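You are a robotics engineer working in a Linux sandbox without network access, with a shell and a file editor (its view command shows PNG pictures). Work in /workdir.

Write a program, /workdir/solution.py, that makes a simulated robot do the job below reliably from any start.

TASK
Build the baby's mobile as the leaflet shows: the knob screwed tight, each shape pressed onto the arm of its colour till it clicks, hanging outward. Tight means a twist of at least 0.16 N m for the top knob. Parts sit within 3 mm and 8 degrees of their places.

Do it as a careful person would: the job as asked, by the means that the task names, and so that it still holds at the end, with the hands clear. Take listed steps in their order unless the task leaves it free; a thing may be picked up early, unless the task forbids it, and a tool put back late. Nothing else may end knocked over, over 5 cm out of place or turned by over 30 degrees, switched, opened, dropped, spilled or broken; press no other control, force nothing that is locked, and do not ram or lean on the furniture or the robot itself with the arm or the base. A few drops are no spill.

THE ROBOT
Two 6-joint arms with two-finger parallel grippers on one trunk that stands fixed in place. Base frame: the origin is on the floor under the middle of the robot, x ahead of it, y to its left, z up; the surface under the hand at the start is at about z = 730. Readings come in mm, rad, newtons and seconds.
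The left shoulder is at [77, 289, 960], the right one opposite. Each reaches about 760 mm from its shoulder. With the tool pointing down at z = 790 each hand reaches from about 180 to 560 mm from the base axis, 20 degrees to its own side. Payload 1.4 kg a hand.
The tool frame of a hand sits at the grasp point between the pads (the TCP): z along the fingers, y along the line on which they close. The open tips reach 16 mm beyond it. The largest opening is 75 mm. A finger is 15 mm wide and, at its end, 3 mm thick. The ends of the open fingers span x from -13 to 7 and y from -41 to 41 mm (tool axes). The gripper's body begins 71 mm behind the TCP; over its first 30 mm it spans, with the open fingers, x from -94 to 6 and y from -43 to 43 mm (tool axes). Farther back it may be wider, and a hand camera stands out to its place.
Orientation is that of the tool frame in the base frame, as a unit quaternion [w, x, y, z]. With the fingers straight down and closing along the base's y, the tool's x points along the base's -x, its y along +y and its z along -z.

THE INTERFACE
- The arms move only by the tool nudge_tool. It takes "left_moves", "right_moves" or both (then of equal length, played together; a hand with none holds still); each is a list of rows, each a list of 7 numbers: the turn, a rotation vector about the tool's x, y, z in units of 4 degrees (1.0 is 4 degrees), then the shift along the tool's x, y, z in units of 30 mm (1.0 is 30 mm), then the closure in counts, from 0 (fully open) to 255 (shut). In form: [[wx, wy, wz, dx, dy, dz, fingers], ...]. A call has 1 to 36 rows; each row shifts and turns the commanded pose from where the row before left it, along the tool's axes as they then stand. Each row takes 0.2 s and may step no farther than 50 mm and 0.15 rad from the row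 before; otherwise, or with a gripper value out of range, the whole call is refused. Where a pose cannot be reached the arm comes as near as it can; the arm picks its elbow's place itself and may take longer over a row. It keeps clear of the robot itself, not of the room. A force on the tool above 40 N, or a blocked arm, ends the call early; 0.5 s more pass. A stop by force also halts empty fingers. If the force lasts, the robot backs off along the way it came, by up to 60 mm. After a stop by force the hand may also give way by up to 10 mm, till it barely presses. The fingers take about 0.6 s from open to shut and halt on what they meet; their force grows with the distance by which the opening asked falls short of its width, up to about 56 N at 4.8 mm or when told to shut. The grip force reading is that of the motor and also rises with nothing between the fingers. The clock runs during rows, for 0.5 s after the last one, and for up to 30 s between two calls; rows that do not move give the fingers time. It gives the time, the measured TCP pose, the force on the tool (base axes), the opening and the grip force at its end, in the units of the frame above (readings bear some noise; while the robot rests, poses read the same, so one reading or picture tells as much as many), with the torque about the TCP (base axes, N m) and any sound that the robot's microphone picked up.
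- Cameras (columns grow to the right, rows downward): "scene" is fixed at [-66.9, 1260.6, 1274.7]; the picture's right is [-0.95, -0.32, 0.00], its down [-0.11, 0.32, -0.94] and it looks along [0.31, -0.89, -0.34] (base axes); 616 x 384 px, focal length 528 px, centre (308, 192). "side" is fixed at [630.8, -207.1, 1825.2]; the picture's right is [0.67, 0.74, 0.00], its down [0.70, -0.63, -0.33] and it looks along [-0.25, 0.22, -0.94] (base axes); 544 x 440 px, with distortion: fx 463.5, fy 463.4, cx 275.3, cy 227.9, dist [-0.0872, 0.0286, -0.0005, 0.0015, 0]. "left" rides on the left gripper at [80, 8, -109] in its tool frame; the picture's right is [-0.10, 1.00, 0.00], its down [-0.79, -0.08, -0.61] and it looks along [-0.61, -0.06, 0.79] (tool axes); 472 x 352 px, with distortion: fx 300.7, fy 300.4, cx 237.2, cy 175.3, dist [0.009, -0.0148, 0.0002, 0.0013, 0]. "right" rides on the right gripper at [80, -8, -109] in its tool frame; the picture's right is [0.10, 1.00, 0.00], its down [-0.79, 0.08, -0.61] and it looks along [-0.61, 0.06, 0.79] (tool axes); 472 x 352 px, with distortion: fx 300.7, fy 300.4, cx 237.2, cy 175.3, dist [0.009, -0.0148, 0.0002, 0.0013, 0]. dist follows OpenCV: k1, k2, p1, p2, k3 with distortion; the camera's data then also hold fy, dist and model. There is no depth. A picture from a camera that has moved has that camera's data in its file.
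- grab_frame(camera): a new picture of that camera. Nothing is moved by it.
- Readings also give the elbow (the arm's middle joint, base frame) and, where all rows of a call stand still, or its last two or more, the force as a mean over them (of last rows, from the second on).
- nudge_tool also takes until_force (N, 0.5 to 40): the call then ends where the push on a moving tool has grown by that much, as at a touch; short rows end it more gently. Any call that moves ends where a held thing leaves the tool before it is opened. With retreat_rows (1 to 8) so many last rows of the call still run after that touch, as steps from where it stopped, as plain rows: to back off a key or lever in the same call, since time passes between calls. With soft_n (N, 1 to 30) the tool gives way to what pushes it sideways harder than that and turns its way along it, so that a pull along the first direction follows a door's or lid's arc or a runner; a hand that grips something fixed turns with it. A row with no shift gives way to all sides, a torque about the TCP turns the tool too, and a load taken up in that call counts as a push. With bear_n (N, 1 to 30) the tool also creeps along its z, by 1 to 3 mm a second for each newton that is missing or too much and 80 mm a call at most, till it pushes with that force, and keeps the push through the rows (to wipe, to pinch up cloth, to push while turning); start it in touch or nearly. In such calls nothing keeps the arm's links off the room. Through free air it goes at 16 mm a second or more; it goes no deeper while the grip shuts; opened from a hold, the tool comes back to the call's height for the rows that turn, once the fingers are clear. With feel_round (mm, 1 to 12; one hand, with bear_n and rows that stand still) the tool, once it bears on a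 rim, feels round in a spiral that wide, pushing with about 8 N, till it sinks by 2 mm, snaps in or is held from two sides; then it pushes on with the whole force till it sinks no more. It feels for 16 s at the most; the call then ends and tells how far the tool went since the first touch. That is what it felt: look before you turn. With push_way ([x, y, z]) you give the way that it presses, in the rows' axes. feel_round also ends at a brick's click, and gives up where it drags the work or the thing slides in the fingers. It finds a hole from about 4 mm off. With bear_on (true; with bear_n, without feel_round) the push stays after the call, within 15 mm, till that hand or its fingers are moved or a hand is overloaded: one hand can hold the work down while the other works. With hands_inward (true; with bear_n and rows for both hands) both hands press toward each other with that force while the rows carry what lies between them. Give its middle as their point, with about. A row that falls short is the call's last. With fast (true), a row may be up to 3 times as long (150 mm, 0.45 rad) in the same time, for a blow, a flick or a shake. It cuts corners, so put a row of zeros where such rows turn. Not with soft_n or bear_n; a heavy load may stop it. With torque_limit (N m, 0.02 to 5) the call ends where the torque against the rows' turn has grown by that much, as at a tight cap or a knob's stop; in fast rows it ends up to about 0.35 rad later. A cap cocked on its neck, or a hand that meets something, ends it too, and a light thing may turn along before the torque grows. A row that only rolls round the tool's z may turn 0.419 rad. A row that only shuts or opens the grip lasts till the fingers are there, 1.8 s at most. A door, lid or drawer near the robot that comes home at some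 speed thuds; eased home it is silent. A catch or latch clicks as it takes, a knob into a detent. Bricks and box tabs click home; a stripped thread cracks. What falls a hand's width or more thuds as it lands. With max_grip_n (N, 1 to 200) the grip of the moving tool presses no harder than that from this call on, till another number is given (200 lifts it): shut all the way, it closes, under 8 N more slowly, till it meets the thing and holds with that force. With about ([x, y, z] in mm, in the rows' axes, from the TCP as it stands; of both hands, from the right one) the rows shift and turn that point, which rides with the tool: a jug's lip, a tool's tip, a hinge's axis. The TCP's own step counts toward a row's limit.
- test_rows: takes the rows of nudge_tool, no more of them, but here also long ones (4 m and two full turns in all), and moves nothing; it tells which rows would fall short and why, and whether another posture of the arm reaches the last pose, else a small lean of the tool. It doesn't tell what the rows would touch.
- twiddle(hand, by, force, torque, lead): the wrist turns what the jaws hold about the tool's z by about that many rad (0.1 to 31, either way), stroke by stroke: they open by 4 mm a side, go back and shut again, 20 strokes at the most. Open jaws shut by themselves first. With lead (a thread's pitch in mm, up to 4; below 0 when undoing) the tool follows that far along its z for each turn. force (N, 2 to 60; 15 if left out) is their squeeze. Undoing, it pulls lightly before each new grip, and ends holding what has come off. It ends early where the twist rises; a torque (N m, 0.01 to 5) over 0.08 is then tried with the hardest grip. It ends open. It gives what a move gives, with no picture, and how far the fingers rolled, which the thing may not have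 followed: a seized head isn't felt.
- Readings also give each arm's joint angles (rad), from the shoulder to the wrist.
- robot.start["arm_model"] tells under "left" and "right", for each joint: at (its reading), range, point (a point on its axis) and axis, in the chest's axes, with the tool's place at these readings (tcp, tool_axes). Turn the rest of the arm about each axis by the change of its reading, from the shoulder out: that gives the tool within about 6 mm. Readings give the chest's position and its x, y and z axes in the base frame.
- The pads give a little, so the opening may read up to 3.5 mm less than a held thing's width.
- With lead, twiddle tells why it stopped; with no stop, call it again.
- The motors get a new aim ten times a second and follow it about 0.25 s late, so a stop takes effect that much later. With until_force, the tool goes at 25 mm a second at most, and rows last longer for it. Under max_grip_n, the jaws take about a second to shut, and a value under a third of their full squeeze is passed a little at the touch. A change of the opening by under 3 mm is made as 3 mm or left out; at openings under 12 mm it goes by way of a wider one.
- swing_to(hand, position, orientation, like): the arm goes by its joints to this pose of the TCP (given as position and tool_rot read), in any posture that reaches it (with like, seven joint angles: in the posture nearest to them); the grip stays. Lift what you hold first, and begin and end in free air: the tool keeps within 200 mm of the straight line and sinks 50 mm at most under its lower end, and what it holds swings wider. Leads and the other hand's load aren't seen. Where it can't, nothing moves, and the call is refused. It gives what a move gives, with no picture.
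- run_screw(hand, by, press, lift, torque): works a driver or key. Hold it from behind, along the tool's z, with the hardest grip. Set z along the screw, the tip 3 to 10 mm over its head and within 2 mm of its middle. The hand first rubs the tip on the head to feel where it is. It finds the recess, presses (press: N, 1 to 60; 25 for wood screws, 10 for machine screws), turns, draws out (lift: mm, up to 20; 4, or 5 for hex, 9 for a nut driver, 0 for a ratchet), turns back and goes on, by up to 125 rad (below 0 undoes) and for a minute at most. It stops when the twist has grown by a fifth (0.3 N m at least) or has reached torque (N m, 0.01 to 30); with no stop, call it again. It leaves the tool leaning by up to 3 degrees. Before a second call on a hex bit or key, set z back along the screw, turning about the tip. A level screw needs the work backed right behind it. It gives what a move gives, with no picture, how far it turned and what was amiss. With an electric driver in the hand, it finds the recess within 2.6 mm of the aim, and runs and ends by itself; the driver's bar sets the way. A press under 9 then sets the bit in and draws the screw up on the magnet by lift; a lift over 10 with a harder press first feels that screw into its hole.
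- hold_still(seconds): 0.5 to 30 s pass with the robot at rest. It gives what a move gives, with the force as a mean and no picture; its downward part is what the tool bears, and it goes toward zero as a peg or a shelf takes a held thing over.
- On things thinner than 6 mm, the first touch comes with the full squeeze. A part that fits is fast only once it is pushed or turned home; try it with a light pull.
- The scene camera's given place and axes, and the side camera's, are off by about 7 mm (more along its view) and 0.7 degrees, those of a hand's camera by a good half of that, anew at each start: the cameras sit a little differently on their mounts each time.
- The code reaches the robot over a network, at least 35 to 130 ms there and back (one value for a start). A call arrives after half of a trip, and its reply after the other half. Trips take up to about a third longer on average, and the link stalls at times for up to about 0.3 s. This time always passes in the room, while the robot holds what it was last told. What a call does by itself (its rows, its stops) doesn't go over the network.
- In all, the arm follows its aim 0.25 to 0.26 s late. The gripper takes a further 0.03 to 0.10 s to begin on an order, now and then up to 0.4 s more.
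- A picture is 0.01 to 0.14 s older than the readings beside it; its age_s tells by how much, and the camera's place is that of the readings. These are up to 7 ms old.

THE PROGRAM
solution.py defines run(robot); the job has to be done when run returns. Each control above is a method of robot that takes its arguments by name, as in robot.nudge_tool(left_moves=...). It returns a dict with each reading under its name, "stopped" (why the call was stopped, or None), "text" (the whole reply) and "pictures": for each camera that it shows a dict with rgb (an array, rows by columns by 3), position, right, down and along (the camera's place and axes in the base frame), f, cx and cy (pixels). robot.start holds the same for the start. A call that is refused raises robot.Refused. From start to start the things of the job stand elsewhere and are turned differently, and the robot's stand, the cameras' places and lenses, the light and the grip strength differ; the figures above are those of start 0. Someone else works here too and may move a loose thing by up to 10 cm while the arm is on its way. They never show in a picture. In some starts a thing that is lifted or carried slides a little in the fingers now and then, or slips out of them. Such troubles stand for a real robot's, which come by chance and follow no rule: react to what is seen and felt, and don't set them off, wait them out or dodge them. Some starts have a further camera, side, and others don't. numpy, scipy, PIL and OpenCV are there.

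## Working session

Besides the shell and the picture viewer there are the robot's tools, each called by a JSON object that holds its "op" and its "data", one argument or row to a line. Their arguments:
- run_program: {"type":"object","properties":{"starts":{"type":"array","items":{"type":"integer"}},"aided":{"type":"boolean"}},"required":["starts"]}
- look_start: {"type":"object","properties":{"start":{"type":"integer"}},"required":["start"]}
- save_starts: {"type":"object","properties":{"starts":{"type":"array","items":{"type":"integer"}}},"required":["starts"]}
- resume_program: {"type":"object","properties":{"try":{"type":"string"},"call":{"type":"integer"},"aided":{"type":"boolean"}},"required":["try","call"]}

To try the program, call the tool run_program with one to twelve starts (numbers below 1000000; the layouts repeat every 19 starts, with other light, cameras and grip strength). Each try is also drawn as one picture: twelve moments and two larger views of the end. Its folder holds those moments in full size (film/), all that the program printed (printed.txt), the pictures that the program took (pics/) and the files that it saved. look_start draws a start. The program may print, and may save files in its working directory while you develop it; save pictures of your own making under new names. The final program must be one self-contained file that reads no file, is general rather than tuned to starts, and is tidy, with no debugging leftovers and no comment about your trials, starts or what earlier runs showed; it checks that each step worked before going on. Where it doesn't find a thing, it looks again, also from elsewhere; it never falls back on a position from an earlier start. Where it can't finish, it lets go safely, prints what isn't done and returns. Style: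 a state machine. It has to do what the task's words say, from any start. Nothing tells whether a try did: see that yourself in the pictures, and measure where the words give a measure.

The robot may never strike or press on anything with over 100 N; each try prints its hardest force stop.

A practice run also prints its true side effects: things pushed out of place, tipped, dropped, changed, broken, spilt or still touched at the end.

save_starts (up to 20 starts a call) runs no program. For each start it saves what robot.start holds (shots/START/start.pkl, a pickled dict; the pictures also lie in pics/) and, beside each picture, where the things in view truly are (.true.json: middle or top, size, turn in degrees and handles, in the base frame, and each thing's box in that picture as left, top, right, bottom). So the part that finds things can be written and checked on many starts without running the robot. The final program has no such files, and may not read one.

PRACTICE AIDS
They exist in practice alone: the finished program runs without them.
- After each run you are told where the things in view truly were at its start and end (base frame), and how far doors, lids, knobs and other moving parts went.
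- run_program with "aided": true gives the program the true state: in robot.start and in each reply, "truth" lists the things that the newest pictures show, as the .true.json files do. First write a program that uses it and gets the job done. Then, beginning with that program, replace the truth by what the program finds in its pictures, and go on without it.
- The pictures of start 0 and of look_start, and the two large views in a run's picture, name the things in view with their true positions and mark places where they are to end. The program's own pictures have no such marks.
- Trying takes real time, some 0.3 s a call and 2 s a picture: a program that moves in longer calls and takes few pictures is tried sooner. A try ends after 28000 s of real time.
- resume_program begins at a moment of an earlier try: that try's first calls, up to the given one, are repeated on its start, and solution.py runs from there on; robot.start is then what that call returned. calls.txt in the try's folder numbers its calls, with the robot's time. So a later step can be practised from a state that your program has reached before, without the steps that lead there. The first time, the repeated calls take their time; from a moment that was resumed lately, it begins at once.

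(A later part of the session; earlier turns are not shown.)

```bash
cd /workdir; wc -l src/*.py; cat src/i_job.py
```

```text
   107 src/a_head.py
    77 src/b_kin.py
   234 src/c_mesh.py
   201 src/d_est.py
   543 src/e_vis.py
   532 src/f_plan.py
   262 src/g_move.py
    55 src/h_look.py
   609 src/i_job.py
  2620 total
# ---------------------------------------------------------------------------------------------------------------------
# The job

PATIENCE = 9  # how many setbacks are borne for one part
THREAD_PITCH = 1.25
TIGHT = 0.33  # N m: the reading that proves the knob tight; about 0.1 of it is the wrist's own friction
HOVER = 3.5  # how far over its guide a part is aligned
SEARCH_SPOTS = [np.array([x, y, BOARD_Z]) for x in (250.0, 400.0, 550.0, 690.0) for y in range(-600, 601, 150)]


class State(Enum):
    SURVEY = auto()
    CHOOSE = auto()
    LOCATE = auto()
    PICK = auto()
    CARRY = auto()
    LAY = auto()
    SLIDE_ON = auto()
    START_THREAD = auto()
    CLICK_ON = auto()
    RELEASE = auto()
    TIGHTEN = auto()
    TURN = auto()
    INSPECT = auto()
    RECOVER = auto()
    FINISH = auto()


class Job:
    """The state machine. Each state is a method of the same name that gives the next one."""

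    def __init__(self, robot):
        self.cell = Cell(robot)
        self.world, self.hands = self.cell.world, self.cell.hands
        self.state, self.part, self.plan, self.hand = State.SURVEY, None, None, self.hands["left"]
        self.sought, self.site, self.turn_left = None, None, 0.0
        self.tight = self.upright = self.inspected = False
        self.setbacks, self.shunned = Counter(), {name: [] for name in PARTS}

    def step(self):
        try:
            self.state = getattr(self, self.state.name.lower())()
        except (Setback, self.cell.robot.Refused) as trouble:
            print(f"{self.state.name.lower()} ({self.part}): {trouble}")
            self.setbacks[self.part] += 1
            self.state = State.RECOVER

    # -- Taking stock

    def survey(self):
        """Calibrates the cameras, and looks over the whole table."""
        world, hands = self.world, self.hands.values()
        for hand in hands:
            hand.travel(view_joints(world, hand.side, *OVERVIEW))
        for hand in hands:
            hand.open(22)
            sight = hand.sight()
            sight.calibrate_mount()
            sight.calibrate_colours()
            hand.open()
        sights = [hand.sight() for hand in hands]
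        for sight in sights:
            sight.calibrate_mount()
        if not find_board(world, sights):
            raise Setback("no board in sight")
        for sight in sights:
            sight.study()
            sight.note_clutter()
        for hand in hands:
            for view in VIEWS:
                hand.travel(view_joints(world, hand.side, *view))
                sights.append(hand.look())
                sights[-1].note_clutter()
            hand.travel(PARKED)
        find_leaflet(world, sights)
        return State.CHOOSE

    def choose(self):
        """Finds the next step from what the world holds."""
        world, quitting = self.world, max(self.setbacks.values(), default=0) > PATIENCE
        if self.holding():
            self.sought = "foot"
            return State.CARRY if quitting or self.part == "foot" or "foot" in world.sure else State.LOCATE
        if quitting:
            return State.FINISH
        if "board" not in world:
            return State.SURVEY
        for self.sought in PARTS:
            if not (world.built_in(self.sought) or self.sought in world.sure):
                self.part = self.sought
                return State.LOCATE
        if self.site is None:
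            self.site = choose_site(world)
        if self.foot_astray():
            return self.choose_for_site()
        for self.part in ("mast", "disc", *ARMS, "knob"):
            if not world.built_in(self.part):
                return self.take_up(self.planner().plan(self.goals(), world.pose("foot")[:3, 3]))
        shapes = [name for name in SHAPES if not world.built_in(name)]
        if not self.tight:
            return State.TIGHTEN
        if not (shapes or self.upright):
            self.turn_left = 0
            return State.TURN
        if shapes:
            self.part = shapes[0]
            self.turn_left, name, plan = plan_shapes(world, shapes, self.shunned) or (0, shapes[0], None)
            self.part = "knob" if self.turn_left else name
            return State.TURN if self.turn_left else self.take_up(plan)
        return State.FINISH if self.inspected else State.INSPECT

    def foot_astray(self):
        return self.world.loose("foot") and norm(self.world.pose("foot")[:3, 3] - self.site) > 20

    def choose_for_site(self):
        """Clears the foot's site, then brings the foot there."""
        world = self.world
        for self.part in PARTS[1:]:
            if crowding(world, self.part, self.site) > 0:
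                later = goals_of(moved_foot(world, frame(self.site)), "mast") if self.part == "mast" else []
                rests = resting_places(world, self.part, self.site, MODELS[self.part].rests())
                plan = self.planner().detour(rests, later) or self.planner().detour(rests, [])
                if plan or off_things(world, [self.part], self.site) < FOOT_RADIUS + 8:
                    return self.take_up(plan)
        self.part = "foot"
        return self.take_up(self.planner().plan(self.goals(), self.site))

    def planner(self, held_by=None):
        return Planner(self.world, self.part, held_by, self.shunned[self.part])

    def goals(self):
        if self.part == "foot":
            return [Place(frame(self.site) @ spin(UP, yaw)) for yaw in range(0, 360, 30)]
        return goals_of(self.world, self.part)

    def take_up(self, plan):
        self.plan = plan
        if plan is None:
            raise Setback("no grasp in reach")
        self.hand = self.hands[plan.side]
        return State.PICK

    def holding(self):
        return bool(self.world.children(self.hand.side))

    def view(self, spot, distances):
        """Looks down on a spot with the nearer hand, or else with the other. None if neither can."""
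        empty = [hand for hand in self.hands.values() if not self.world.children(hand.side)]
        for hand in sorted(empty, key=lambda hand: norm(spot - SHOULDERS[hand.side])):
            hand.open()
            if norm((spot - hand.other.pose[:3, 3])[:2]) < 260:
                hand.other.travel(PARKED, polite=True)
            lean = np.append(RANDOM.normal(0, 0.2, 2), 1)
            joints = hand.vantage(spot + 12 * UP, distances, lean, 55, through=self.world.mobile() if self.sought == "foot" else [self.sought])
            if joints is not None:
                hand.travel(joints, polite=True)
                sight = hand.look()
                sight.review()
                return sight
        return None

    def locate(self):
        """Takes close looks at the part till it is sure how it lies. If it isn't there, searches the whole table."""
        world, name = self.world, self.sought
        distances = (270, 380) if name in ARMS or name in ("mast", "foot") else (200, 340)
        if world.children(name):
            return self.locate_mobile()
        tried, spots = [], list(SEARCH_SPOTS)
        usual = world.hints[name][0] if world.hints[name] else world.pose("board")[:3, 3]
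        while name not in world.sure:
            if name in world:
                sights = [self.view(world.middle(name), distances) for _ in range(3) if name in world and name not in world.sure]
                if name in world and any(name in sight.matches for sight in sights if sight):
                    world.sure.add(name)
                elif name in world:
                    world.forget(name)
                continue
            hints = [hint for hint in world.hints[name] if sum(norm(hint - spot) < 60 for spot in tried) < 2]
            if hints and len(tried) < 8 + 2 * (len(SEARCH_SPOTS) - len(spots)):
                spot = max(hints, key=lambda hint: sum(norm(hint - other) < 45 for other in hints)
                           + min(0, off_edge(world, hint)) / 40)
            elif spots:
                spot = spots.pop(np.argmin([norm(spot - usual) for spot in spots]))
            else:
                self.setbacks[name] += PATIENCE // 2
                raise Setback("not found")
            tried.append(spot)
            self.view(spot, distances)
        return State.CHOOSE

    def locate_mobile(self):
        for _ in range(6):
            self.view(self.world.pose("foot")[:3, 3] + 90 * UP, (380, 480))
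            if "foot" in self.world.sure:
                return State.CHOOSE
        raise Setback("the mobile doesn't show as it was built")

    # -- Picking, carrying and laying down

    def pick(self):
        world, name, plan, hand = self.world, self.part, self.plan, self.hand
        planned, point = world.pose(name), carried(inverse(plan.grasp), plan.point)
        hand.open(plan.width + 2 * FINGER_PLAY)
        hand.travel(hand.reach(planned @ plan.grasp @ shift(z=-BACK_OFF)))
        seen = name in hand.look().matches
        if name not in world or norm(world.middle(name) - carried(planned, MODELS[name].middle)) > 9:
            world.sure.discard(name)
            raise Setback("it has been moved")
        self.shunned[name].append(plan)
        hand.line(self.grasp_pose() @ shift(z=-20))
        if not (name in hand.look().matches or seen) or name not in world:
            raise Setback("it doesn't show where the hand expects it")
        hand.settle(self.grasp_pose() @ shift(z=-20), point, 1.2, 3)
        tool = self.grasp_pose()
        hand.line(shift(z=1) @ tool, 8, free=False)
        for attempt in range(8):
            log('near grasp', hand.miss(tool, point))
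            if norm(hand.miss(tool, point)) < 1.2 + 0.25 * attempt:
                break
            hand.shove(hand.miss(tool, point) * (0.5 if attempt else 0.9), point)
        log('at grasp', hand.miss(tool, point), hand.force)
        if norm(hand.miss(tool, point)) > 5:
            raise Setback("the fingers don't get round it")
        hand.grip()
        self.cell.clicked = False
        world.attach(name, hand.side, spread(1.5, 1.5, 2, 2) if plan.firm else spread(2.5, 2.5, 7, 7))
        log('gripped', hand.opening, plan.width)
        self.check_grip()
        hand.line(shift(z=LIFT) @ hand.pose, 8, free=False)
        hand.learn(1.0)
        self.check_load()
        log('lifted', hand.opening, between(inverse(plan.grasp), world.value[name]) * (1, 1, 1, 57, 57, 57))
        self.shunned[name].pop()
        return State.CARRY

    def grasp_pose(self):
        """The planned grasp on the part as it is now known to lie, turned as planned where the part is round."""
        return self.world.pose(self.part) @ self.plan.grasp

    def grip_fits(self):
        return max(0.5, self.plan.width - (6.5 if self.plan.firm else 12)) < self.hand.opening < self.plan.width + 5

    def check_grip(self):
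        if not self.grip_fits():
            raise Setback(f"the fingers are {self.hand.opening:.0f} mm apart, not {self.plan.width:.0f}")

    def check_load(self):
        self.check_grip()
        for _ in range(2):
            sight = self.hand.look()
            if self.part not in sight.missed:
                return sight
        raise Setback("it doesn't show in the hand as it should")

    def carry(self):
        """Plans anew for the part as it sits in the fingers, and takes it over its goal."""
        world, hand, planner = self.world, self.hand, self.planner(self.plan)
        goal, quitting = self.plan.goal, self.setbacks[self.part] > PATIENCE
        aside = quitting or (self.part == "mast" and goal.seat and self.foot_astray())
        goals = [] if aside else self.goals() if goal.seat or self.part == "foot" else [goal]
        site = world.pose("foot")[:3, 3] if world.children("foot") else self.site
        plan = planner.plan(goals, site)
        if plan is None:
            raise Setback("there is no place for it")
        self.plan = plan
        hand.travel(hand.reach(self.over_goal(plan.goal.rise + 5)))
        self.check_load()
        if plan.goal.seat is None:
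            return State.LAY
        self.check_seat()
        return State.CLICK_ON if self.part in SHAPES else State.START_THREAD if self.part == "knob" else State.SLIDE_ON

    def goal_pose(self):
        seat = self.plan.goal.seat
        return self.world.pose(seat.parent) @ seat.pose if seat else self.plan.goal.pose

    def over_goal(self, height):
        """The tool's pose with which the part is this far over its goal."""
        goal = self.goal_pose()
        way = goal[:3, 2] if self.plan.goal.seat else UP
        return frame(height * way) @ goal @ inverse(self.world.value[self.part])

    def misfit(self):
        return between(self.goal_pose(), self.world.pose(self.part))

    def mouth(self):
        """The held part's origin in the tool frame."""
        return self.world.value[self.part][:3, 3]

    def let_go(self):
        self.hand.open(self.hand.opening + 3 + 2 * FINGER_PLAY)

    def lay(self):
        world, name, hand = self.world, self.part, self.hand
        shell = carried(self.goal_pose(), MODELS[name].cloud)
        if off_things(world, [other for other in world.things() if world.loose(other)], shell).min() < 3:
            self.plan = self.plan._replace(goal=Place(shift(z=-100) @ self.plan.goal.pose))
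            raise Setback("its place has been taken")
        hand.line(self.over_goal(6))
        hand.settle(self.over_goal(6), self.mouth(), 2, 2)
        if name == "foot":
            hand.droop = DROOP
        hand.line(self.over_goal(-0.7), 4, free=False)
        log('down', self.misfit(), hand.force)
        self.let_go()
        world.add(name, None, self.plan.goal.pose, spread(3, 3, 4, 4))
        if name == "foot":
            world.rest(name)
        hand.line(hand.pose @ shift(z=-BACK_OFF))
        hand.look().review()
        return State.CHOOSE

    # -- Putting parts on their seats

    def weakest(self):
        """The level direction in which the part's place over its seat is least sure, and the deviation in it."""
        turn = self.world.pose(self.part)[:2, :3]
        values, vectors = np.linalg.eigh(turn @ self.world.doubt(self.plan.goal.seat.parent, self.part)[:3, :3] @ turn.T)
        return np.append(vectors[:, 1], 0), np.sqrt(values[1])

    def watch(self, point, rise=0.7, distances=(230, 400), **options):
        """Brings the other hand to where it sees a point from the side."""
        other = self.hand.other
        other.open()
        way = unit((SHOULDERS[other.side] - point) * (1, 1, 0)) + rise * UP
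        joints = other.vantage(point, distances, way, 70, **options)
        log('vantage', joints)
        other.travel(PARKED if joints is None else joints, polite=True)

    def watch_seat(self):
        seat, ends = self.plan.goal.seat, (self.over_goal(0), self.over_goal(0) @ shift(z=-BACK_OFF))
        self.watch(carried(self.goal_pose(), seat.entry * UP), avoid=[self.weakest()[0]], through=(self.part, seat.parent),
                   others=[self.hand.reach(end) for end in ends])

    def check_seat(self):
        if self.plan.goal.seat.parent not in self.world or norm(between(self.plan.goal.pose, self.goal_pose())[:3]) > 35:
            self.world.sure.discard("foot")
            raise Setback("its seat has moved")
        if "foot" not in self.world.sure and self.part != "mast":
            raise Setback("its seat isn't where it was")

    def check_fit(self, jolt):
        """Looks at the part and its seat with both cameras, after a touch that may have shifted both by this much."""
        pivot = adjoint(inverse(self.world.value[self.part]) @ shift(z=8))[:, 4] * 3 * DEGREE
        self.world.loosen(self.part, jolt ** 2 * (spread(0.5, 0.5, 0.5, 0.5) + np.outer(pivot, pivot)))
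        if self.part != "mast":
            self.world.loosen("mast", jolt ** 2 * 4 * WOBBLE)
        if self.part in SHAPES:
            self.world.loosen(self.plan.goal.seat.parent, jolt ** 2 * spread(0, 0, 0.3, 0.3))
        sights = self.check_load(), self.hand.other.look()
        if any(sight.confirms() for sight in sights):
            self.world.sure.add("foot")
        self.check_seat()
        log('fit', self.misfit() * (1, 1, 1, 57, 57, 57), '%.2f' % self.weakest()[1], self.hand.force, 'mast', twist(self.world.pose('mast'))[:2], self.world.pose('mast')[:2, 2] * 57)

    def align(self, height, aside):
        """Holds the part over its seat, and corrects its place by both cameras."""
        hand = self.hand
        hand.line(frame(aside) @ self.over_goal(height), 6)
        for attempt in range(5):
            hand.settle(frame(aside) @ self.over_goal(height), self.mouth(), 0.6, 4)
            if attempt and self.weakest()[1] > 0.5:
                self.watch_seat()
            self.check_fit(0.2)
            miss = norm(hand.miss(frame(aside) @ self.over_goal(height), self.mouth())[:2])
            if max(miss - 0.2, self.weakest()[1]) < 0.5 + 0.1 * attempt and norm(self.misfit()[3:]) < 1.5 * DEGREE:
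                return

    def guide_on(self, depth, pecks):
        """Lowers the part by some depth onto the guide of its seat. While it lands on top of it, tries again."""
        hand, goal = self.hand, self.plan.goal
        self.watch_seat()
        hand.other.look()
        self.check_seat()
        hand.settle(self.over_goal(goal.rise - 5), self.mouth(), 1.2, 3)
        self.check_fit(0.2)
        for peck in range(pecks):
            self.align(goal.seat.entry + HOVER, RANDOM.normal(0, min(0.08 * peck, 0.6), 3) * (1, 1, 0))
            drop = self.misfit()[2] - goal.seat.entry + depth + 1.5
            hand.shove(-drop * UP, self.mouth())
            log('peck', peck, self.misfit() * (1, 1, 1, 57, 57, 57), hand.force)
            self.check_fit(1)
            if self.misfit()[2] < goal.seat.entry - 0.55 * depth and norm(self.misfit()[:2]) < 3:
                return
            hand.shove(drop * UP, self.mouth())
        self.give_up_grasp("it doesn't go onto its seat")

    def give_up_grasp(self, why):
        self.shunned[self.part].append(self.plan)
        self.plan = self.plan._replace(firm=False)
        raise Setback(why)

    def slide_on(self):
        """The mast is pushed down to the bottom of its socket; the disc and the arms slide home once they are guided."""
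        hand, entry = self.hand, self.plan.goal.seat.entry
        self.guide_on(6, 6)
        lowest = 0 if self.part == "mast" else max(0, entry - 14)
        hand.line(self.over_goal(lowest), 4, free=False)
        for newtons in (3, 5, 5, 8, 8, 8):
            log('slid', self.misfit() * (1, 1, 1, 57, 57, 57), hand.force)
            if self.misfit()[2] < lowest + 2:
                return State.RELEASE
            hand.push(self.over_goal(max(lowest, self.misfit()[2] - 4)), -newtons * UP, self.mouth())
            self.check_fit(0.5)
        if self.part == "mast":
            self.give_up_grasp("it sticks in its socket")
        return State.RELEASE

    def start_thread(self):
        """Lowers the knob onto its stud, and gives it a first stroke."""
        hand = self.hand
        self.guide_on(4.5, 14)
        hand.sweep(stroke_from(self.world, hand.side, self.goal_pose(), self.over_goal(0))[:17], -3 * UP)
        return State.RELEASE

    def click_on(self):
        """Lowers a shape's cap over its pin, and presses ever harder till it clicks.

        The push leans toward the foot, which then cannot tip. The hand follows the pin as the mast yields in its socket.
        """
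        hand = self.hand
        self.upright = self.inspected = False
        self.guide_on(6.5, 8)
        way, start = self.goal_pose()[:3, :3] @ (-0.4, 0, -1), self.over_goal(0)
        for newtons in (5, 9, 13, 17, 21, 25, 29, 33, 36):
            if self.cell.clicked or self.misfit()[2] > 7 or norm(self.misfit()[:2]) > 3.5 or self.mast_lean() > 7:
                break
            hand.push(self.over_goal(min(3, self.misfit()[2])), newtons * way, self.mouth(), 2)
            log('press', newtons, self.cell.clicked, full('foot'), full('mast'))
            self.check_fit(1)
        for part in (0.4, 0):
            hand.push(start if part == 0 else self.over_goal(0), part * newtons * way, self.mouth())
            self.check_fit(1.5)
        if not self.cell.clicked:
            self.give_up_grasp("it doesn't click")
        return State.RELEASE

    def mast_lean(self):
        return np.arccos(self.world.pose("mast")[2, 2]) / DEGREE

    def release(self):
        """Lets go of a part on its seat, and checks that it sits there."""
        world, name, hand, seat = self.world, self.part, self.hand, self.plan.goal.seat
        height = self.misfit()[2]
        hand.push(hand.pose if name == "knob" else self.over_goal(max(0, height)), 0 * UP, self.mouth())
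        self.let_go()
        self.cell.clicked = False
        world.rest("foot")
        world.add(name, seat.parent, seat.pose, spread(0.2, 1 + max(0, height) / 2, 0.7, 2))
        world.loosen("mast", 4 * WOBBLE)
        hand.line(hand.pose @ shift(z=-BACK_OFF))
        sights = hand.look(), hand.other.look()
        log('seated', self.misfit() * (1, 1, 1, 57, 57, 57), world.pose('mast')[:2, 2] * 57)
        if not any(name in sight.matches for sight in sights):
            self.sought = name
            self.view(world.middle(name), (200, 340))
        if not world.best_view[name]:
            world.forget(name)
            raise Setback("it doesn't show on its seat")
        return State.CHOOSE

    # -- Turning the knob and the mobile

    def take_top(self, centre, tool, width):
        """Brings the open fingers round the knob or the hubs, and grips. Gives the tool's pose with the mast upright."""
        world, hand = self.world, self.hand
        tool = frame(centre - carried(tool, PAD)) @ tool
        hand.line(tool, 8)
        hand.settle(tool, PAD, 1.3, 3)
        hand.grip()
        log('top grip', hand.opening, self.cell.reply[hand.side + '_finger_force'])
        if abs(hand.opening - width) > 4.5:
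            raise Setback("the top of the mobile isn't between the fingers")
        return frame((world.pose("foot")[:3, 3] - centre) * (1, 1, 0)) @ tool

    def tighten(self):
        """Turns the knob, stroke by stroke, till it is down and has twice withstood the twist that makes it tight.

        The foot slips on the felt only at a greater twist than that, the more so as the hand bears down on it.
        """
        world, proofs = self.world, 0
        side, start = plan_stroke(world, world.pose("knob") @ shift(z=12), range(0, 360, 10))
        hand = self.hand = self.hands[side]
        hand.open(52)
        hand.travel(hand.reach(start @ shift(z=-BACK_OFF / 2)))
        hand.look()
        postures = [hand.reach(tool) for tool in stroke_from(world, side, world.pose("knob"), start)[::6]]
        self.watch(world.middle("knob") - 20 * UP, 0.6, (320, 430), through=PARTS, others=postures)
        hand.other.look()
        for _ in range(30):
            tool = self.take_top(carried(world.pose("knob"), 12 * UP), start, 28)
            stroke = stroke_from(world, side, world.pose("foot"), tool, 75 if proofs else 200)
            if len(stroke) < 6:
                raise Setback("the hand can't turn the knob from here")
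            hand.sweep(stroke, (-7 if proofs else -2) * UP)
            strained = hand.torque[2] > TIGHT
            log('stroke', len(stroke), hand.force, hand.torque)
            if proofs:
                hand.push(stroke[-1], 0 * UP, PAD)
            hand.open(52)
            dragged = self.follow_stroke(STROKE_STEP * (len(stroke) - 1)) > 12
            proofs += (strained or dragged) and world.value["knob"][2, 3] < STACK_TOP + 1.5
            if proofs == 2:
                self.tight = True
                hand.line(hand.pose @ shift(z=-BACK_OFF / 2))
                return State.CHOOSE
            hand.sweep([*stroke[::-3], stroke[0]], fast=True)
        raise Setback("the knob doesn't get tight")

    def follow_stroke(self, degrees):
        """Sees how far the knob has come down in a stroke. Gives the degrees by which the mobile has turned along."""
        world = self.world
        world.value["knob"] = shift(z=max(STACK_TOP, world.value["knob"][2, 3] - THREAD_PITCH * degrees / 360))
        world.loosen("knob", spread(0, 0.4, 0.2, 0))
        world.loosen("mast", WOBBLE)
        before, sights = yaw_of(world.pose("mast")), [hand.sight() for hand in (self.hand.other, self.hand)]
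        if not any(sight.find_mobile(15) for sight in sights):
            raise Setback("the mobile's arms don't show")
        for sight in sights:
            sight.study()
        log('turned %.0f of %.0f' % ((before - yaw_of(world.pose("mast")) + 30) % 360 - 30, degrees), 'knob', world.value['knob'][:3, 3], 'foot', world.pose('foot')[:3, 3], world.pose('mast')[:2, 2] * 57, full('knob'))
        return (before - yaw_of(world.pose("mast")) + 30) % 360 - 30

    def turn(self):
        """Takes the mobile by the flats of its upper hubs, sets its mast upright, and turns it on the felt."""
        world, lowest = self.world, next(iter(ARMS))
        hubs = shift(z=2 * ARM_HEIGHT + 4)
        side, start = plan_stroke(world, world.pose(lowest) @ hubs, (90, 270), self.turn_left)
        hand = self.hand = self.hands[side]
        hand.open(52)
        hand.travel(hand.reach(start @ shift(z=-BACK_OFF)))
        hand.look()
        self.check_mobile()
        start = self.take_top((world.pose(lowest) @ hubs)[:3, 3], start, 33)
        stroke = stroke_from(world, side, world.pose("foot"), start, self.turn_left)
        if len(stroke) == 0:
            raise Setback("the hand can't turn the mobile from here")
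        degrees = np.copysign(STROKE_STEP * (len(stroke) - 1), self.turn_left)
        world.loosen("foot", spread(3, 0, 0, 4))
        world.value["foot"] = world.value["foot"] @ spin(UP, -degrees)
        world.reset("mast", upright(world.value["mast"]), 4 * WOBBLE)
        hand.sweep(stroke)
        log('hub stroke', degrees, self.turn_left, hand.force, self.cell.reply[side + '_wrist_torque'], hand.miss(stroke[-1], PAD))
        hand.settle(stroke[-1], PAD, 1.0, 2)
        hand.open(52)
        hand.line(hand.pose @ shift(z=-BACK_OFF))
        hand.look()
        log('after turn', world.pose('foot')[:3, 3], world.pose('mast')[:2, 2] * 57, full('foot'), full('mast'))
        self.turn_left -= degrees
        if abs(self.turn_left) > STROKE_STEP and degrees:
            return State.TURN
        world.sure.discard("foot")
        self.upright = True
        return State.CHOOSE

    def check_mobile(self):
        if "foot" not in self.world.sure:
            raise Setback("the mobile isn't where it was")

    # -- Ending

    def inspect(self):
        """Looks at the mobile from both sides: every shape has to hang on its pin."""
        world, seen = self.world, set()
        for name in SHAPES:
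            if name not in seen:
                self.part = self.sought = name
                sights = [self.view(world.middle(name) + 30 * UP, (230, 380)) for _ in range(2)]
                seen.update(*(sight.matches for sight in sights if sight))
            if name not in seen:
                world.forget(name)
                raise Setback("it doesn't hang on its pin any more")
        self.inspected = True
        return State.CHOOSE

    def recover(self):
        """Frees the hand, and gives up the belief in a load that isn't there."""
        world, hand = self.world, self.hand
        if self.setbacks[self.part] > PATIENCE + 5:
            return State.FINISH
        for each in self.hands.values():
            if each.astray:
                each.resync()
        hand.play([], rest=2)
        if self.cell.clicked and self.holding() and self.part in SHAPES and self.plan.goal.seat:
            return State.RELEASE
        if self.holding() and not (self.grip_fits() and self.part not in hand.look().missed):
            world.forget(self.part)
        if not self.holding() and hand.closure == 255:
            self.let_go()
        hand.withdraw()
        if "board" in world:
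            hand.look()
        world.sure.discard(self.part)
        return State.CHOOSE

    def finish(self):
        """Sets down what is still held, and takes the hands clear."""
        for hand in self.hands.values():
            with suppress(Setback, self.cell.robot.Refused):
                for name in self.world.children(hand.side):
                    hand.set_down()
                    self.world.forget(name)
                hand.open()
                hand.withdraw()
                hand.travel(PARKED, polite=True)
        undone = [name for name in PARTS[1:] if not self.world.built_in(name)] + ["tightening the knob"] * (not self.tight)
        print("Not done: " + ", ".join(undone) if undone else "The mobile is built.")
        return None
```

```bash
cd /workdir; cat src/g_move.py; cat src/a_head.py
```

```text
# ---------------------------------------------------------------------------------------------------------------------
# Moving

# How far each joint trails its command while it moves, and how far it stands off it on average.
LAG = np.array([1.0, 4.0, 2.0, 9.0, 10.0, 12.0]) / 1000
DROOP = np.array([0.0, 0.0, -4.0, 0.0, 0.0, 0.0]) / 1000
MOST_DROOP = np.array([8, 22, 22, 40, 40, 30]) / 1000
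STIFFNESS = np.array([300.0, 300.0, 300.0, 24.0, 24.0, 10.0])  # N m for each rad
SHAKE = np.array([2, 8, -8, -25, 25, 25]) / 1000
ROW_GRAIN = np.array([0.1] * 3 + [0.01 * DEGREE] * 3)  # the robot rounds each row to this
VIEW_RISE = -17  # degrees by which a camera looks past its target, so that the fingers don't hide it
PARKED = np.array([-0.35, -0.1, 1.65, 1.5, np.pi / 2, 0])


class Setback(Exception):
    """A step has gone wrong, and the state machine has to take stock."""


class Cell:
    """The robot's two hands and what they know of the world."""

    def __init__(self, robot):
        self.robot, self.world, self.clicked = robot, World(), False
        self.take(robot.start)
        self.hands = {side: Hand(self, side) for side in SIDES}

    def listen(self, reply):
        self.clicked |= any(word in str(reply.get("heard")) for word in ("snap", "click"))
        return reply

    def take(self, reply):
        self.reply = self.listen(reply)
        for side in SIDES:
            self.world.read(side, arm_joints(side, self.read_pose(side)), max(0.0, reply[side + "_opening"]))

    def read_pose(self, side):
        w, x, y, z = self.reply[side + "_tool_rot"]
        return frame(self.reply[side + "_position"], Rotation.from_quat([x, y, z, w]).as_matrix())


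class Hand:
    def __init__(self, cell, side):
        self.cell, self.world, self.side = cell, cell.world, side
        self.command, self.closure, self.heading, self.droop = cell.read_pose(side), 0, np.zeros(6), DROOP
        self.astray = False

    @property
    def other(self):
        return self.cell.hands[OTHER[self.side]]

    @property
    def pose(self):
        return self.world.pose(self.side)

    @property
    def joints(self):
        return self.world.joints[self.side]

    @property
    def opening(self):
        return self.world.opening[self.side]

    @property
    def force(self):
        reply = self.cell.reply
        return np.array(reply.get(self.side + "_mean force", reply[self.side + "_force"]), float)

    @property
    def torque(self):
        return np.array(self.cell.reply[self.side + "_wrist_torque"], float)

    def command_for(self, joints):
        return tool_pose(self.side, np.clip(joints, LOWEST - 0.02, HIGHEST + 0.02))

    def play(self, poses, pace=45.0, rest=1, **options):
        """Sends the command straight from pose to pose, by some mm a row at most, and lets it rest for some rows."""
        command, rows = self.command, []
        for pose in poses or [command]:
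            change, start = between(command, pose), command
            count = int(max(norm(change[:3]), 320 * norm(change[3:])) / pace) + 1
            for k in range(1, count + 1):
                step = (between(command, start @ untwist(change * k / count)) / ROW_GRAIN).round() * ROW_GRAIN
                rows.append([*(step[3:] / (4 * DEGREE)).tolist(), *(step[:3] / 30).tolist(), self.closure])
                command = command @ untwist(step)
        rows += [[0] * 6 + [self.closure]] * rest
        for first in range(0, len(rows), 36):
            reply = self.cell.robot.nudge_tool(**{self.side + "_moves": rows[first:first + 36]}, **options)
            self.cell.take(reply)
            trouble = reply["stopped"] or next((reply[key] for key in reply if "out of reach" in key), None)
            if trouble:
                self.command, self.astray = self.cell.read_pose(self.side), True
                raise Setback(f"the {self.side} hand was stopped: {trouble}")
        self.command = command

    def resync(self):
        """After a call that has moved the command by an unknown amount, sets it anew to where the hand is."""
        self.droop, self.astray = DROOP, False
        self.command = tool_pose(self.side, np.clip(self.joints + DROOP, LOWEST + 0.02, HIGHEST - 0.02))
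        x, y, z, w = Rotation.from_matrix(self.command[:3, :3]).as_quat().tolist()
        self.cell.take(self.cell.robot.swing_to(hand=self.side, position=self.command[:3, 3].tolist(), orientation=[w, x, y, z],
                                                like=self.cell.reply[self.side + "_joint angles"]))

    def aim(self, joints, coming_from):
        """The command with which the joints come to rest at these readings."""
        self.heading = np.where(np.abs(joints - coming_from) > LAG / 2, np.sign(joints - coming_from), self.heading)
        return joints + self.droop + 0.8 * LAG * self.heading

    def learn(self, gain=0.5):
        """After a move through free air, notes how far the joints stand off their command."""
        offset = arm_joints(self.side, self.command) - self.joints - 0.8 * LAG * self.heading
        self.droop = np.clip(self.droop + gain * (offset - self.droop), -MOST_DROOP, MOST_DROOP)

    def reach(self, pose):
        joints = self.world.joints_for(self.side, pose)
        if leeway(joints) < -0.03:
            raise Setback(f"out of the {self.side} hand's reach")
        return joints

    def make_room(self, joints, gap=90):
        """Parks the other hand, if it is empty and this one would come near it at these readings."""
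        if not self.world.children(self.other.side) and arms_gap(self.world, self.world.joints | {self.side: joints}) < gap:
            self.other.travel(PARKED, polite=True)

    def travel(self, joints, margin=14.0, polite=False):
        """Goes to these joint readings by a route that keeps clear of everything; if polite, the other hand stays."""
        if not polite:
            self.make_room(joints)
        path = Obstacles(self.world, self.side).route(self.joints, joints, self.opening, margin)
        if path is None and not polite and not self.world.children(self.other.side):
            self.other.travel(PARKED, polite=True)
            path = Obstacles(self.world, self.side).route(self.joints, joints, self.opening, margin / 2)
        if path is None:
            raise Setback(f"no way for the {self.side} hand")
        path = [arm_joints(self.side, self.command)] + path[1:-1] + [self.aim(joints, path[-2])]
        pace = 60 if self.world.children(self.side) else 85
        poses = []
        for start, end in zip(path, path[1:]):
            parts = np.linspace(0, 1, int(max(2, LEVERS @ np.abs(end - start) / pace)) + 1)[1:]
            eased = 0.5 * parts + 0.25 * (1 - np.cos(np.pi * parts))
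            poses += [self.command_for(start + (end - start) * part) for part in eased]
        self.play(poses, rest=2)
        self.learn()

    def line(self, pose, pace=12.0, free=True):
        """Goes straight to a true pose; free tells that nothing will be touched there."""
        self.play([self.command_for(self.aim(self.reach(pose), self.joints))], pace)
        if free:
            self.learn()

    def give(self, joints, force, point=(0, 0, 0)):
        """How far the joints give way when the tool pushes with a force at a point of its frame."""
        points, axes, tool = self.world.chain(self.side, joints)
        return np.cross(axes, carried(tool, np.asarray(point, float)) - points) @ force / 1000 / STIFFNESS

    def push(self, pose, force, point, pace=3.0):
        """Gives the command with which the tool, held up at this true pose, pushes with a force at one of its points."""
        joints = self.reach(pose)
        self.heading = np.zeros(6)
        self.play([self.command_for(joints + self.droop + self.give(joints, force, point))], pace, rest=2)

    def sweep(self, poses, force=np.zeros(3), fast=False):
        """Goes through some true poses without a stop, pushing with a force."""
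        path = [self.joints] + [self.reach(pose) for pose in poses]
        commands = [self.command_for(self.aim(end, start) + self.give(end, force)) for start, end in zip(path, path[1:])]
        self.play(commands, 135 if fast else 45, rest=2, fast=fast)

    def miss(self, pose, point):
        """How far a point of the tool frame is from where a true pose has it."""
        return carried(pose, np.asarray(point, float)) - carried(self.pose, np.asarray(point, float))

    def settle(self, pose, point, within, tries):
        """Shakes the joints free of their friction and corrects the command, till a point of the tool is in place."""
        self.heading = np.zeros(6)
        for attempt in range(tries):
            joints = self.reach(pose) + self.droop
            self.play([self.command_for(joints + SHAKE * (-1) ** k * (1 - k / 8)) for k in range(9)], rest=0)
            if self.force[2] > 12:
                raise Setback(f"the {self.side} hand rests on something")
            self.learn(0.4 if attempt else 0.7)
            log('   settle', self.miss(pose, point))
            if norm(self.miss(pose, point) * (1, 1, 0.4)) < within:
                break

    def shove(self, way, point):
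        """Shifts a point of the tool frame by the first three joints alone, as the wrist's friction would lead it astray."""
        points, axes, tool = self.world.chain(self.side, self.joints)
        change = np.linalg.solve(np.cross(axes[:3], carried(tool, point) - points[:3]).T, way)
        self.play([self.command_for(arm_joints(self.side, self.command) + np.append(change, np.zeros(3)))])

    def withdraw(self):
        """If the hand is close to something, takes a load up, or empty fingers back, by the way that frees it best."""
        obstacles, start, back = Obstacles(self.world, self.side), self.pose, -self.pose[:3, 2]

        def gaps(way):
            joints = self.world.joints_for(self.side, frame(way) @ start)
            return obstacles.gaps(joints, self.opening).clip(None, 14) if leeway(joints) > 0 else np.full(4, -FAR)

        now = obstacles.gaps(self.joints, self.opening).clip(None, 14)
        directions = (UP, unit(3 * UP + back)) if self.world.children(self.side) else (back, UP, unit(back + UP))
        ways = [length * direction for direction in directions for length in (45, 30, 20)]
        ways = [way for way in ways if all((gaps(part * way) > np.minimum(now, 3) - 1)[:3].all() for part in (0.3, 0.65, 1))]
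        if ways and now.min() < 14:
            self.line(frame(max(ways, key=lambda way: gaps(way).sum().round())) @ start, 6)

    def set_down(self):
        """Lowers the load till it or the hand is about to touch what lies under it."""
        obstacles, start = Obstacles(self.world, self.side), self.pose
        depth = 0
        while obstacles.spare(self.world.joints_for(self.side, shift(z=-depth - 2) @ start), self.opening, 0.5) > 0:
            depth += 2
        self.line(shift(z=-depth) @ start, 8, free=False)

    def open(self, opening=FULL_OPENING):
        closure = int(np.clip(round(255 * (1 - opening / FULL_OPENING)), 0, 255))
        if closure != self.closure:
            self.closure = closure
            self.play([])

    def grip(self, newtons=200):
        self.closure = 255
        self.play([], rest=4, max_grip_n=newtons)

    def sight(self):
        reply = self.cell.listen(self.cell.robot.grab_frame(camera=self.side))
        return Sight(self.world, self.side, reply["pictures"][self.side])

    def look(self):
        sight = self.sight()
        sight.study()
        return sight

    def vantage(self, targets, distances, direction=UP, within=60, avoid=(), through=(), others=()):
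        """Joint readings from which the camera has a clear view of some points, or None.

        The view comes from near one direction and across those to avoid. The things named in through may be in its way.
        The arm stays well away from the other one, as it stands and at the readings in others.
        """
        world, targets = self.world, np.atleast_2d(targets)
        ways = RANDOM.normal(size=(40000, 3))
        ways /= norm(ways, axis=1, keepdims=True)
        ways = ways[ways @ unit(direction) > np.cos(within * DEGREE)][:6000]
        rolls = np.cross(ways, RANDOM.normal(size=ways.shape))
        rolls /= norm(rolls, axis=1, keepdims=True)
        lengths = RANDOM.uniform(*distances, len(ways))
        eyes = np.tile(np.eye(4), (len(ways), 1, 1))
        eyes[:, :3] = np.stack([rolls, np.cross(rolls, ways), -ways, targets.mean(0) + ways * lengths[:, None]], 2)
        tools = eyes @ spin(AHEAD, VIEW_RISE) @ inverse(world.value[self.side, "camera"])
        joints = world.rough_joints(self.side, tools)
        cost = (posture_cost(joints) + np.abs(np.nan_to_num(joints) - self.joints) @ LEVERS / 1500
                + 1.5 * lengths / distances[0] + np.arccos(ways @ unit(direction)) / (within * DEGREE))
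        for way in avoid:
            cost += 4 * np.maximum(0, np.abs(ways @ unit(way)) - 0.35)
        obstacles, screens = Obstacles(world, self.side), Obstacles(world, self.side, dict.fromkeys(through))
        order = np.argsort(cost)[:np.isfinite(cost).sum()]
        order = order[obstacles.roomy(tools[order])]
        for k in order[:400]:
            lines = np.linspace(targets, eyes[k, :3, 3], 40)[3:-4].reshape(-1, 3)
            if screens.tree.query(lines, distance_upper_bound=8)[0].min() > 7 and screens.off_fixed(lines).min() > 5:
                gap = min(arms_gap(world, {self.side: joints[k], self.other.side: each}) for each in (self.other.joints, *others))
                if gap > 50 and obstacles.spare(joints[k], self.opening, np.array([20, 20, 22, 20])) > 0:
                    return world.joints_for(self.side, tools[k])
        return None
"""Builds the table mobile: foot, mast, hub disc, three arms, top knob, six shapes.

The hands' cameras match mesh models of the parts to their pictures. One Kalman filter keeps the parts' poses together
with the errors of both arms, so that every picture also calibrates the arm that took it. A planner chooses grasps and
paths that are free of collisions, and a state machine takes each part from where it lies to its seat and checks it.
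Lengths are in mm and angles in rad, unless a name says degrees. A pose is a 4 x 4 matrix.
"""
import copy
from collections import Counter, namedtuple
from contextlib import suppress
from enum import Enum, auto
from functools import lru_cache
from itertools import product

import cv2
import numpy as np
from scipy.spatial import ConvexHull, cKDTree
from scipy.spatial.transform import Rotation

# ---------------------------------------------------------------------------------------------------------------------
# Poses

AHEAD, LEFT, UP = np.eye(3)
DEGREE = np.pi / 180
norm = np.linalg.norm


def unit(vector):
    return np.asarray(vector, float) / norm(vector)


def frame(position=(0, 0, 0), turn=(0, 0, 0)):
    """The pose with this position and this turn, given as a rotation vector or as a matrix."""
    pose, turn = np.eye(4), np.array(turn, float)
    pose[:3, :3] = turn if turn.ndim == 2 else cv2.Rodrigues(turn)[0]
    pose[:3, 3] = position
    return pose


def shift(x=0.0, y=0.0, z=0.0):
    return frame((x, y, z))


def spin(axis, degrees):
    return frame(turn=axis * degrees * DEGREE)


def inverse(pose):
    return frame(-pose[:3, 3] @ pose[:3, :3], pose[:3, :3].T)


def carried(pose, points):
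    return points @ pose[:3, :3].T + pose[:3, 3]


def twist(pose):
    """Position and rotation vector of a pose, as six numbers."""
    return np.concatenate([pose[:3, 3], Rotation.from_matrix(pose[:3, :3]).as_rotvec()])


def untwist(six):
    return frame(six[:3], six[3:])


def between(start, end):
    return twist(inverse(start) @ end)


def adjoint(pose):
    """Takes a small twist given in the pose's own frame to the frame in which the pose is given."""
    (x, y, z), turn, out = pose[:3, 3], pose[:3, :3], np.zeros((6, 6))
    out[:3, :3] = out[3:, 3:] = turn
    out[:3, 3:] = np.array([[0, -z, y], [z, 0, -x], [-y, x, 0]]) @ turn
    return out


def swing(start, end):
    """The smallest turn that takes one direction to another."""
    start, end = unit(start), unit(end)
    axis = np.cross(start, end)
    if norm(axis) < 1e-6:
        axis = np.cross(start, np.roll(start, 1) + (0.3, 0.5, 0.7))
    return frame(turn=unit(axis) * np.arccos(np.clip(start @ end, -1, 1)))


def turned(pose, turn, centre=None):
    """The pose after a turn given in the outer frame, about its own origin or about another centre."""
    centre = pose[:3, 3] if centre is None else np.asarray(centre, float)
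    return frame(centre) @ turn @ frame(-centre) @ pose


def yaw_of(pose):
    return np.arctan2(pose[1, 0], pose[0, 0]) / DEGREE


def wrapped(degrees):
    return (degrees + 180) % 360 - 180


def spread(across, along, tilt_degrees, yaw_degrees, axis=UP):
    """Covariance of a twist, from its deviations across and along an axis, and in tilt of it and yaw about it."""
    on, cov = np.outer(axis, axis), np.zeros((6, 6))
    cov[:3, :3] = across ** 2 * (np.eye(3) - on) + along ** 2 * on
    cov[3:, 3:] = (tilt_degrees ** 2 * (np.eye(3) - on) + yaw_degrees ** 2 * on) * DEGREE ** 2
    return cov
```

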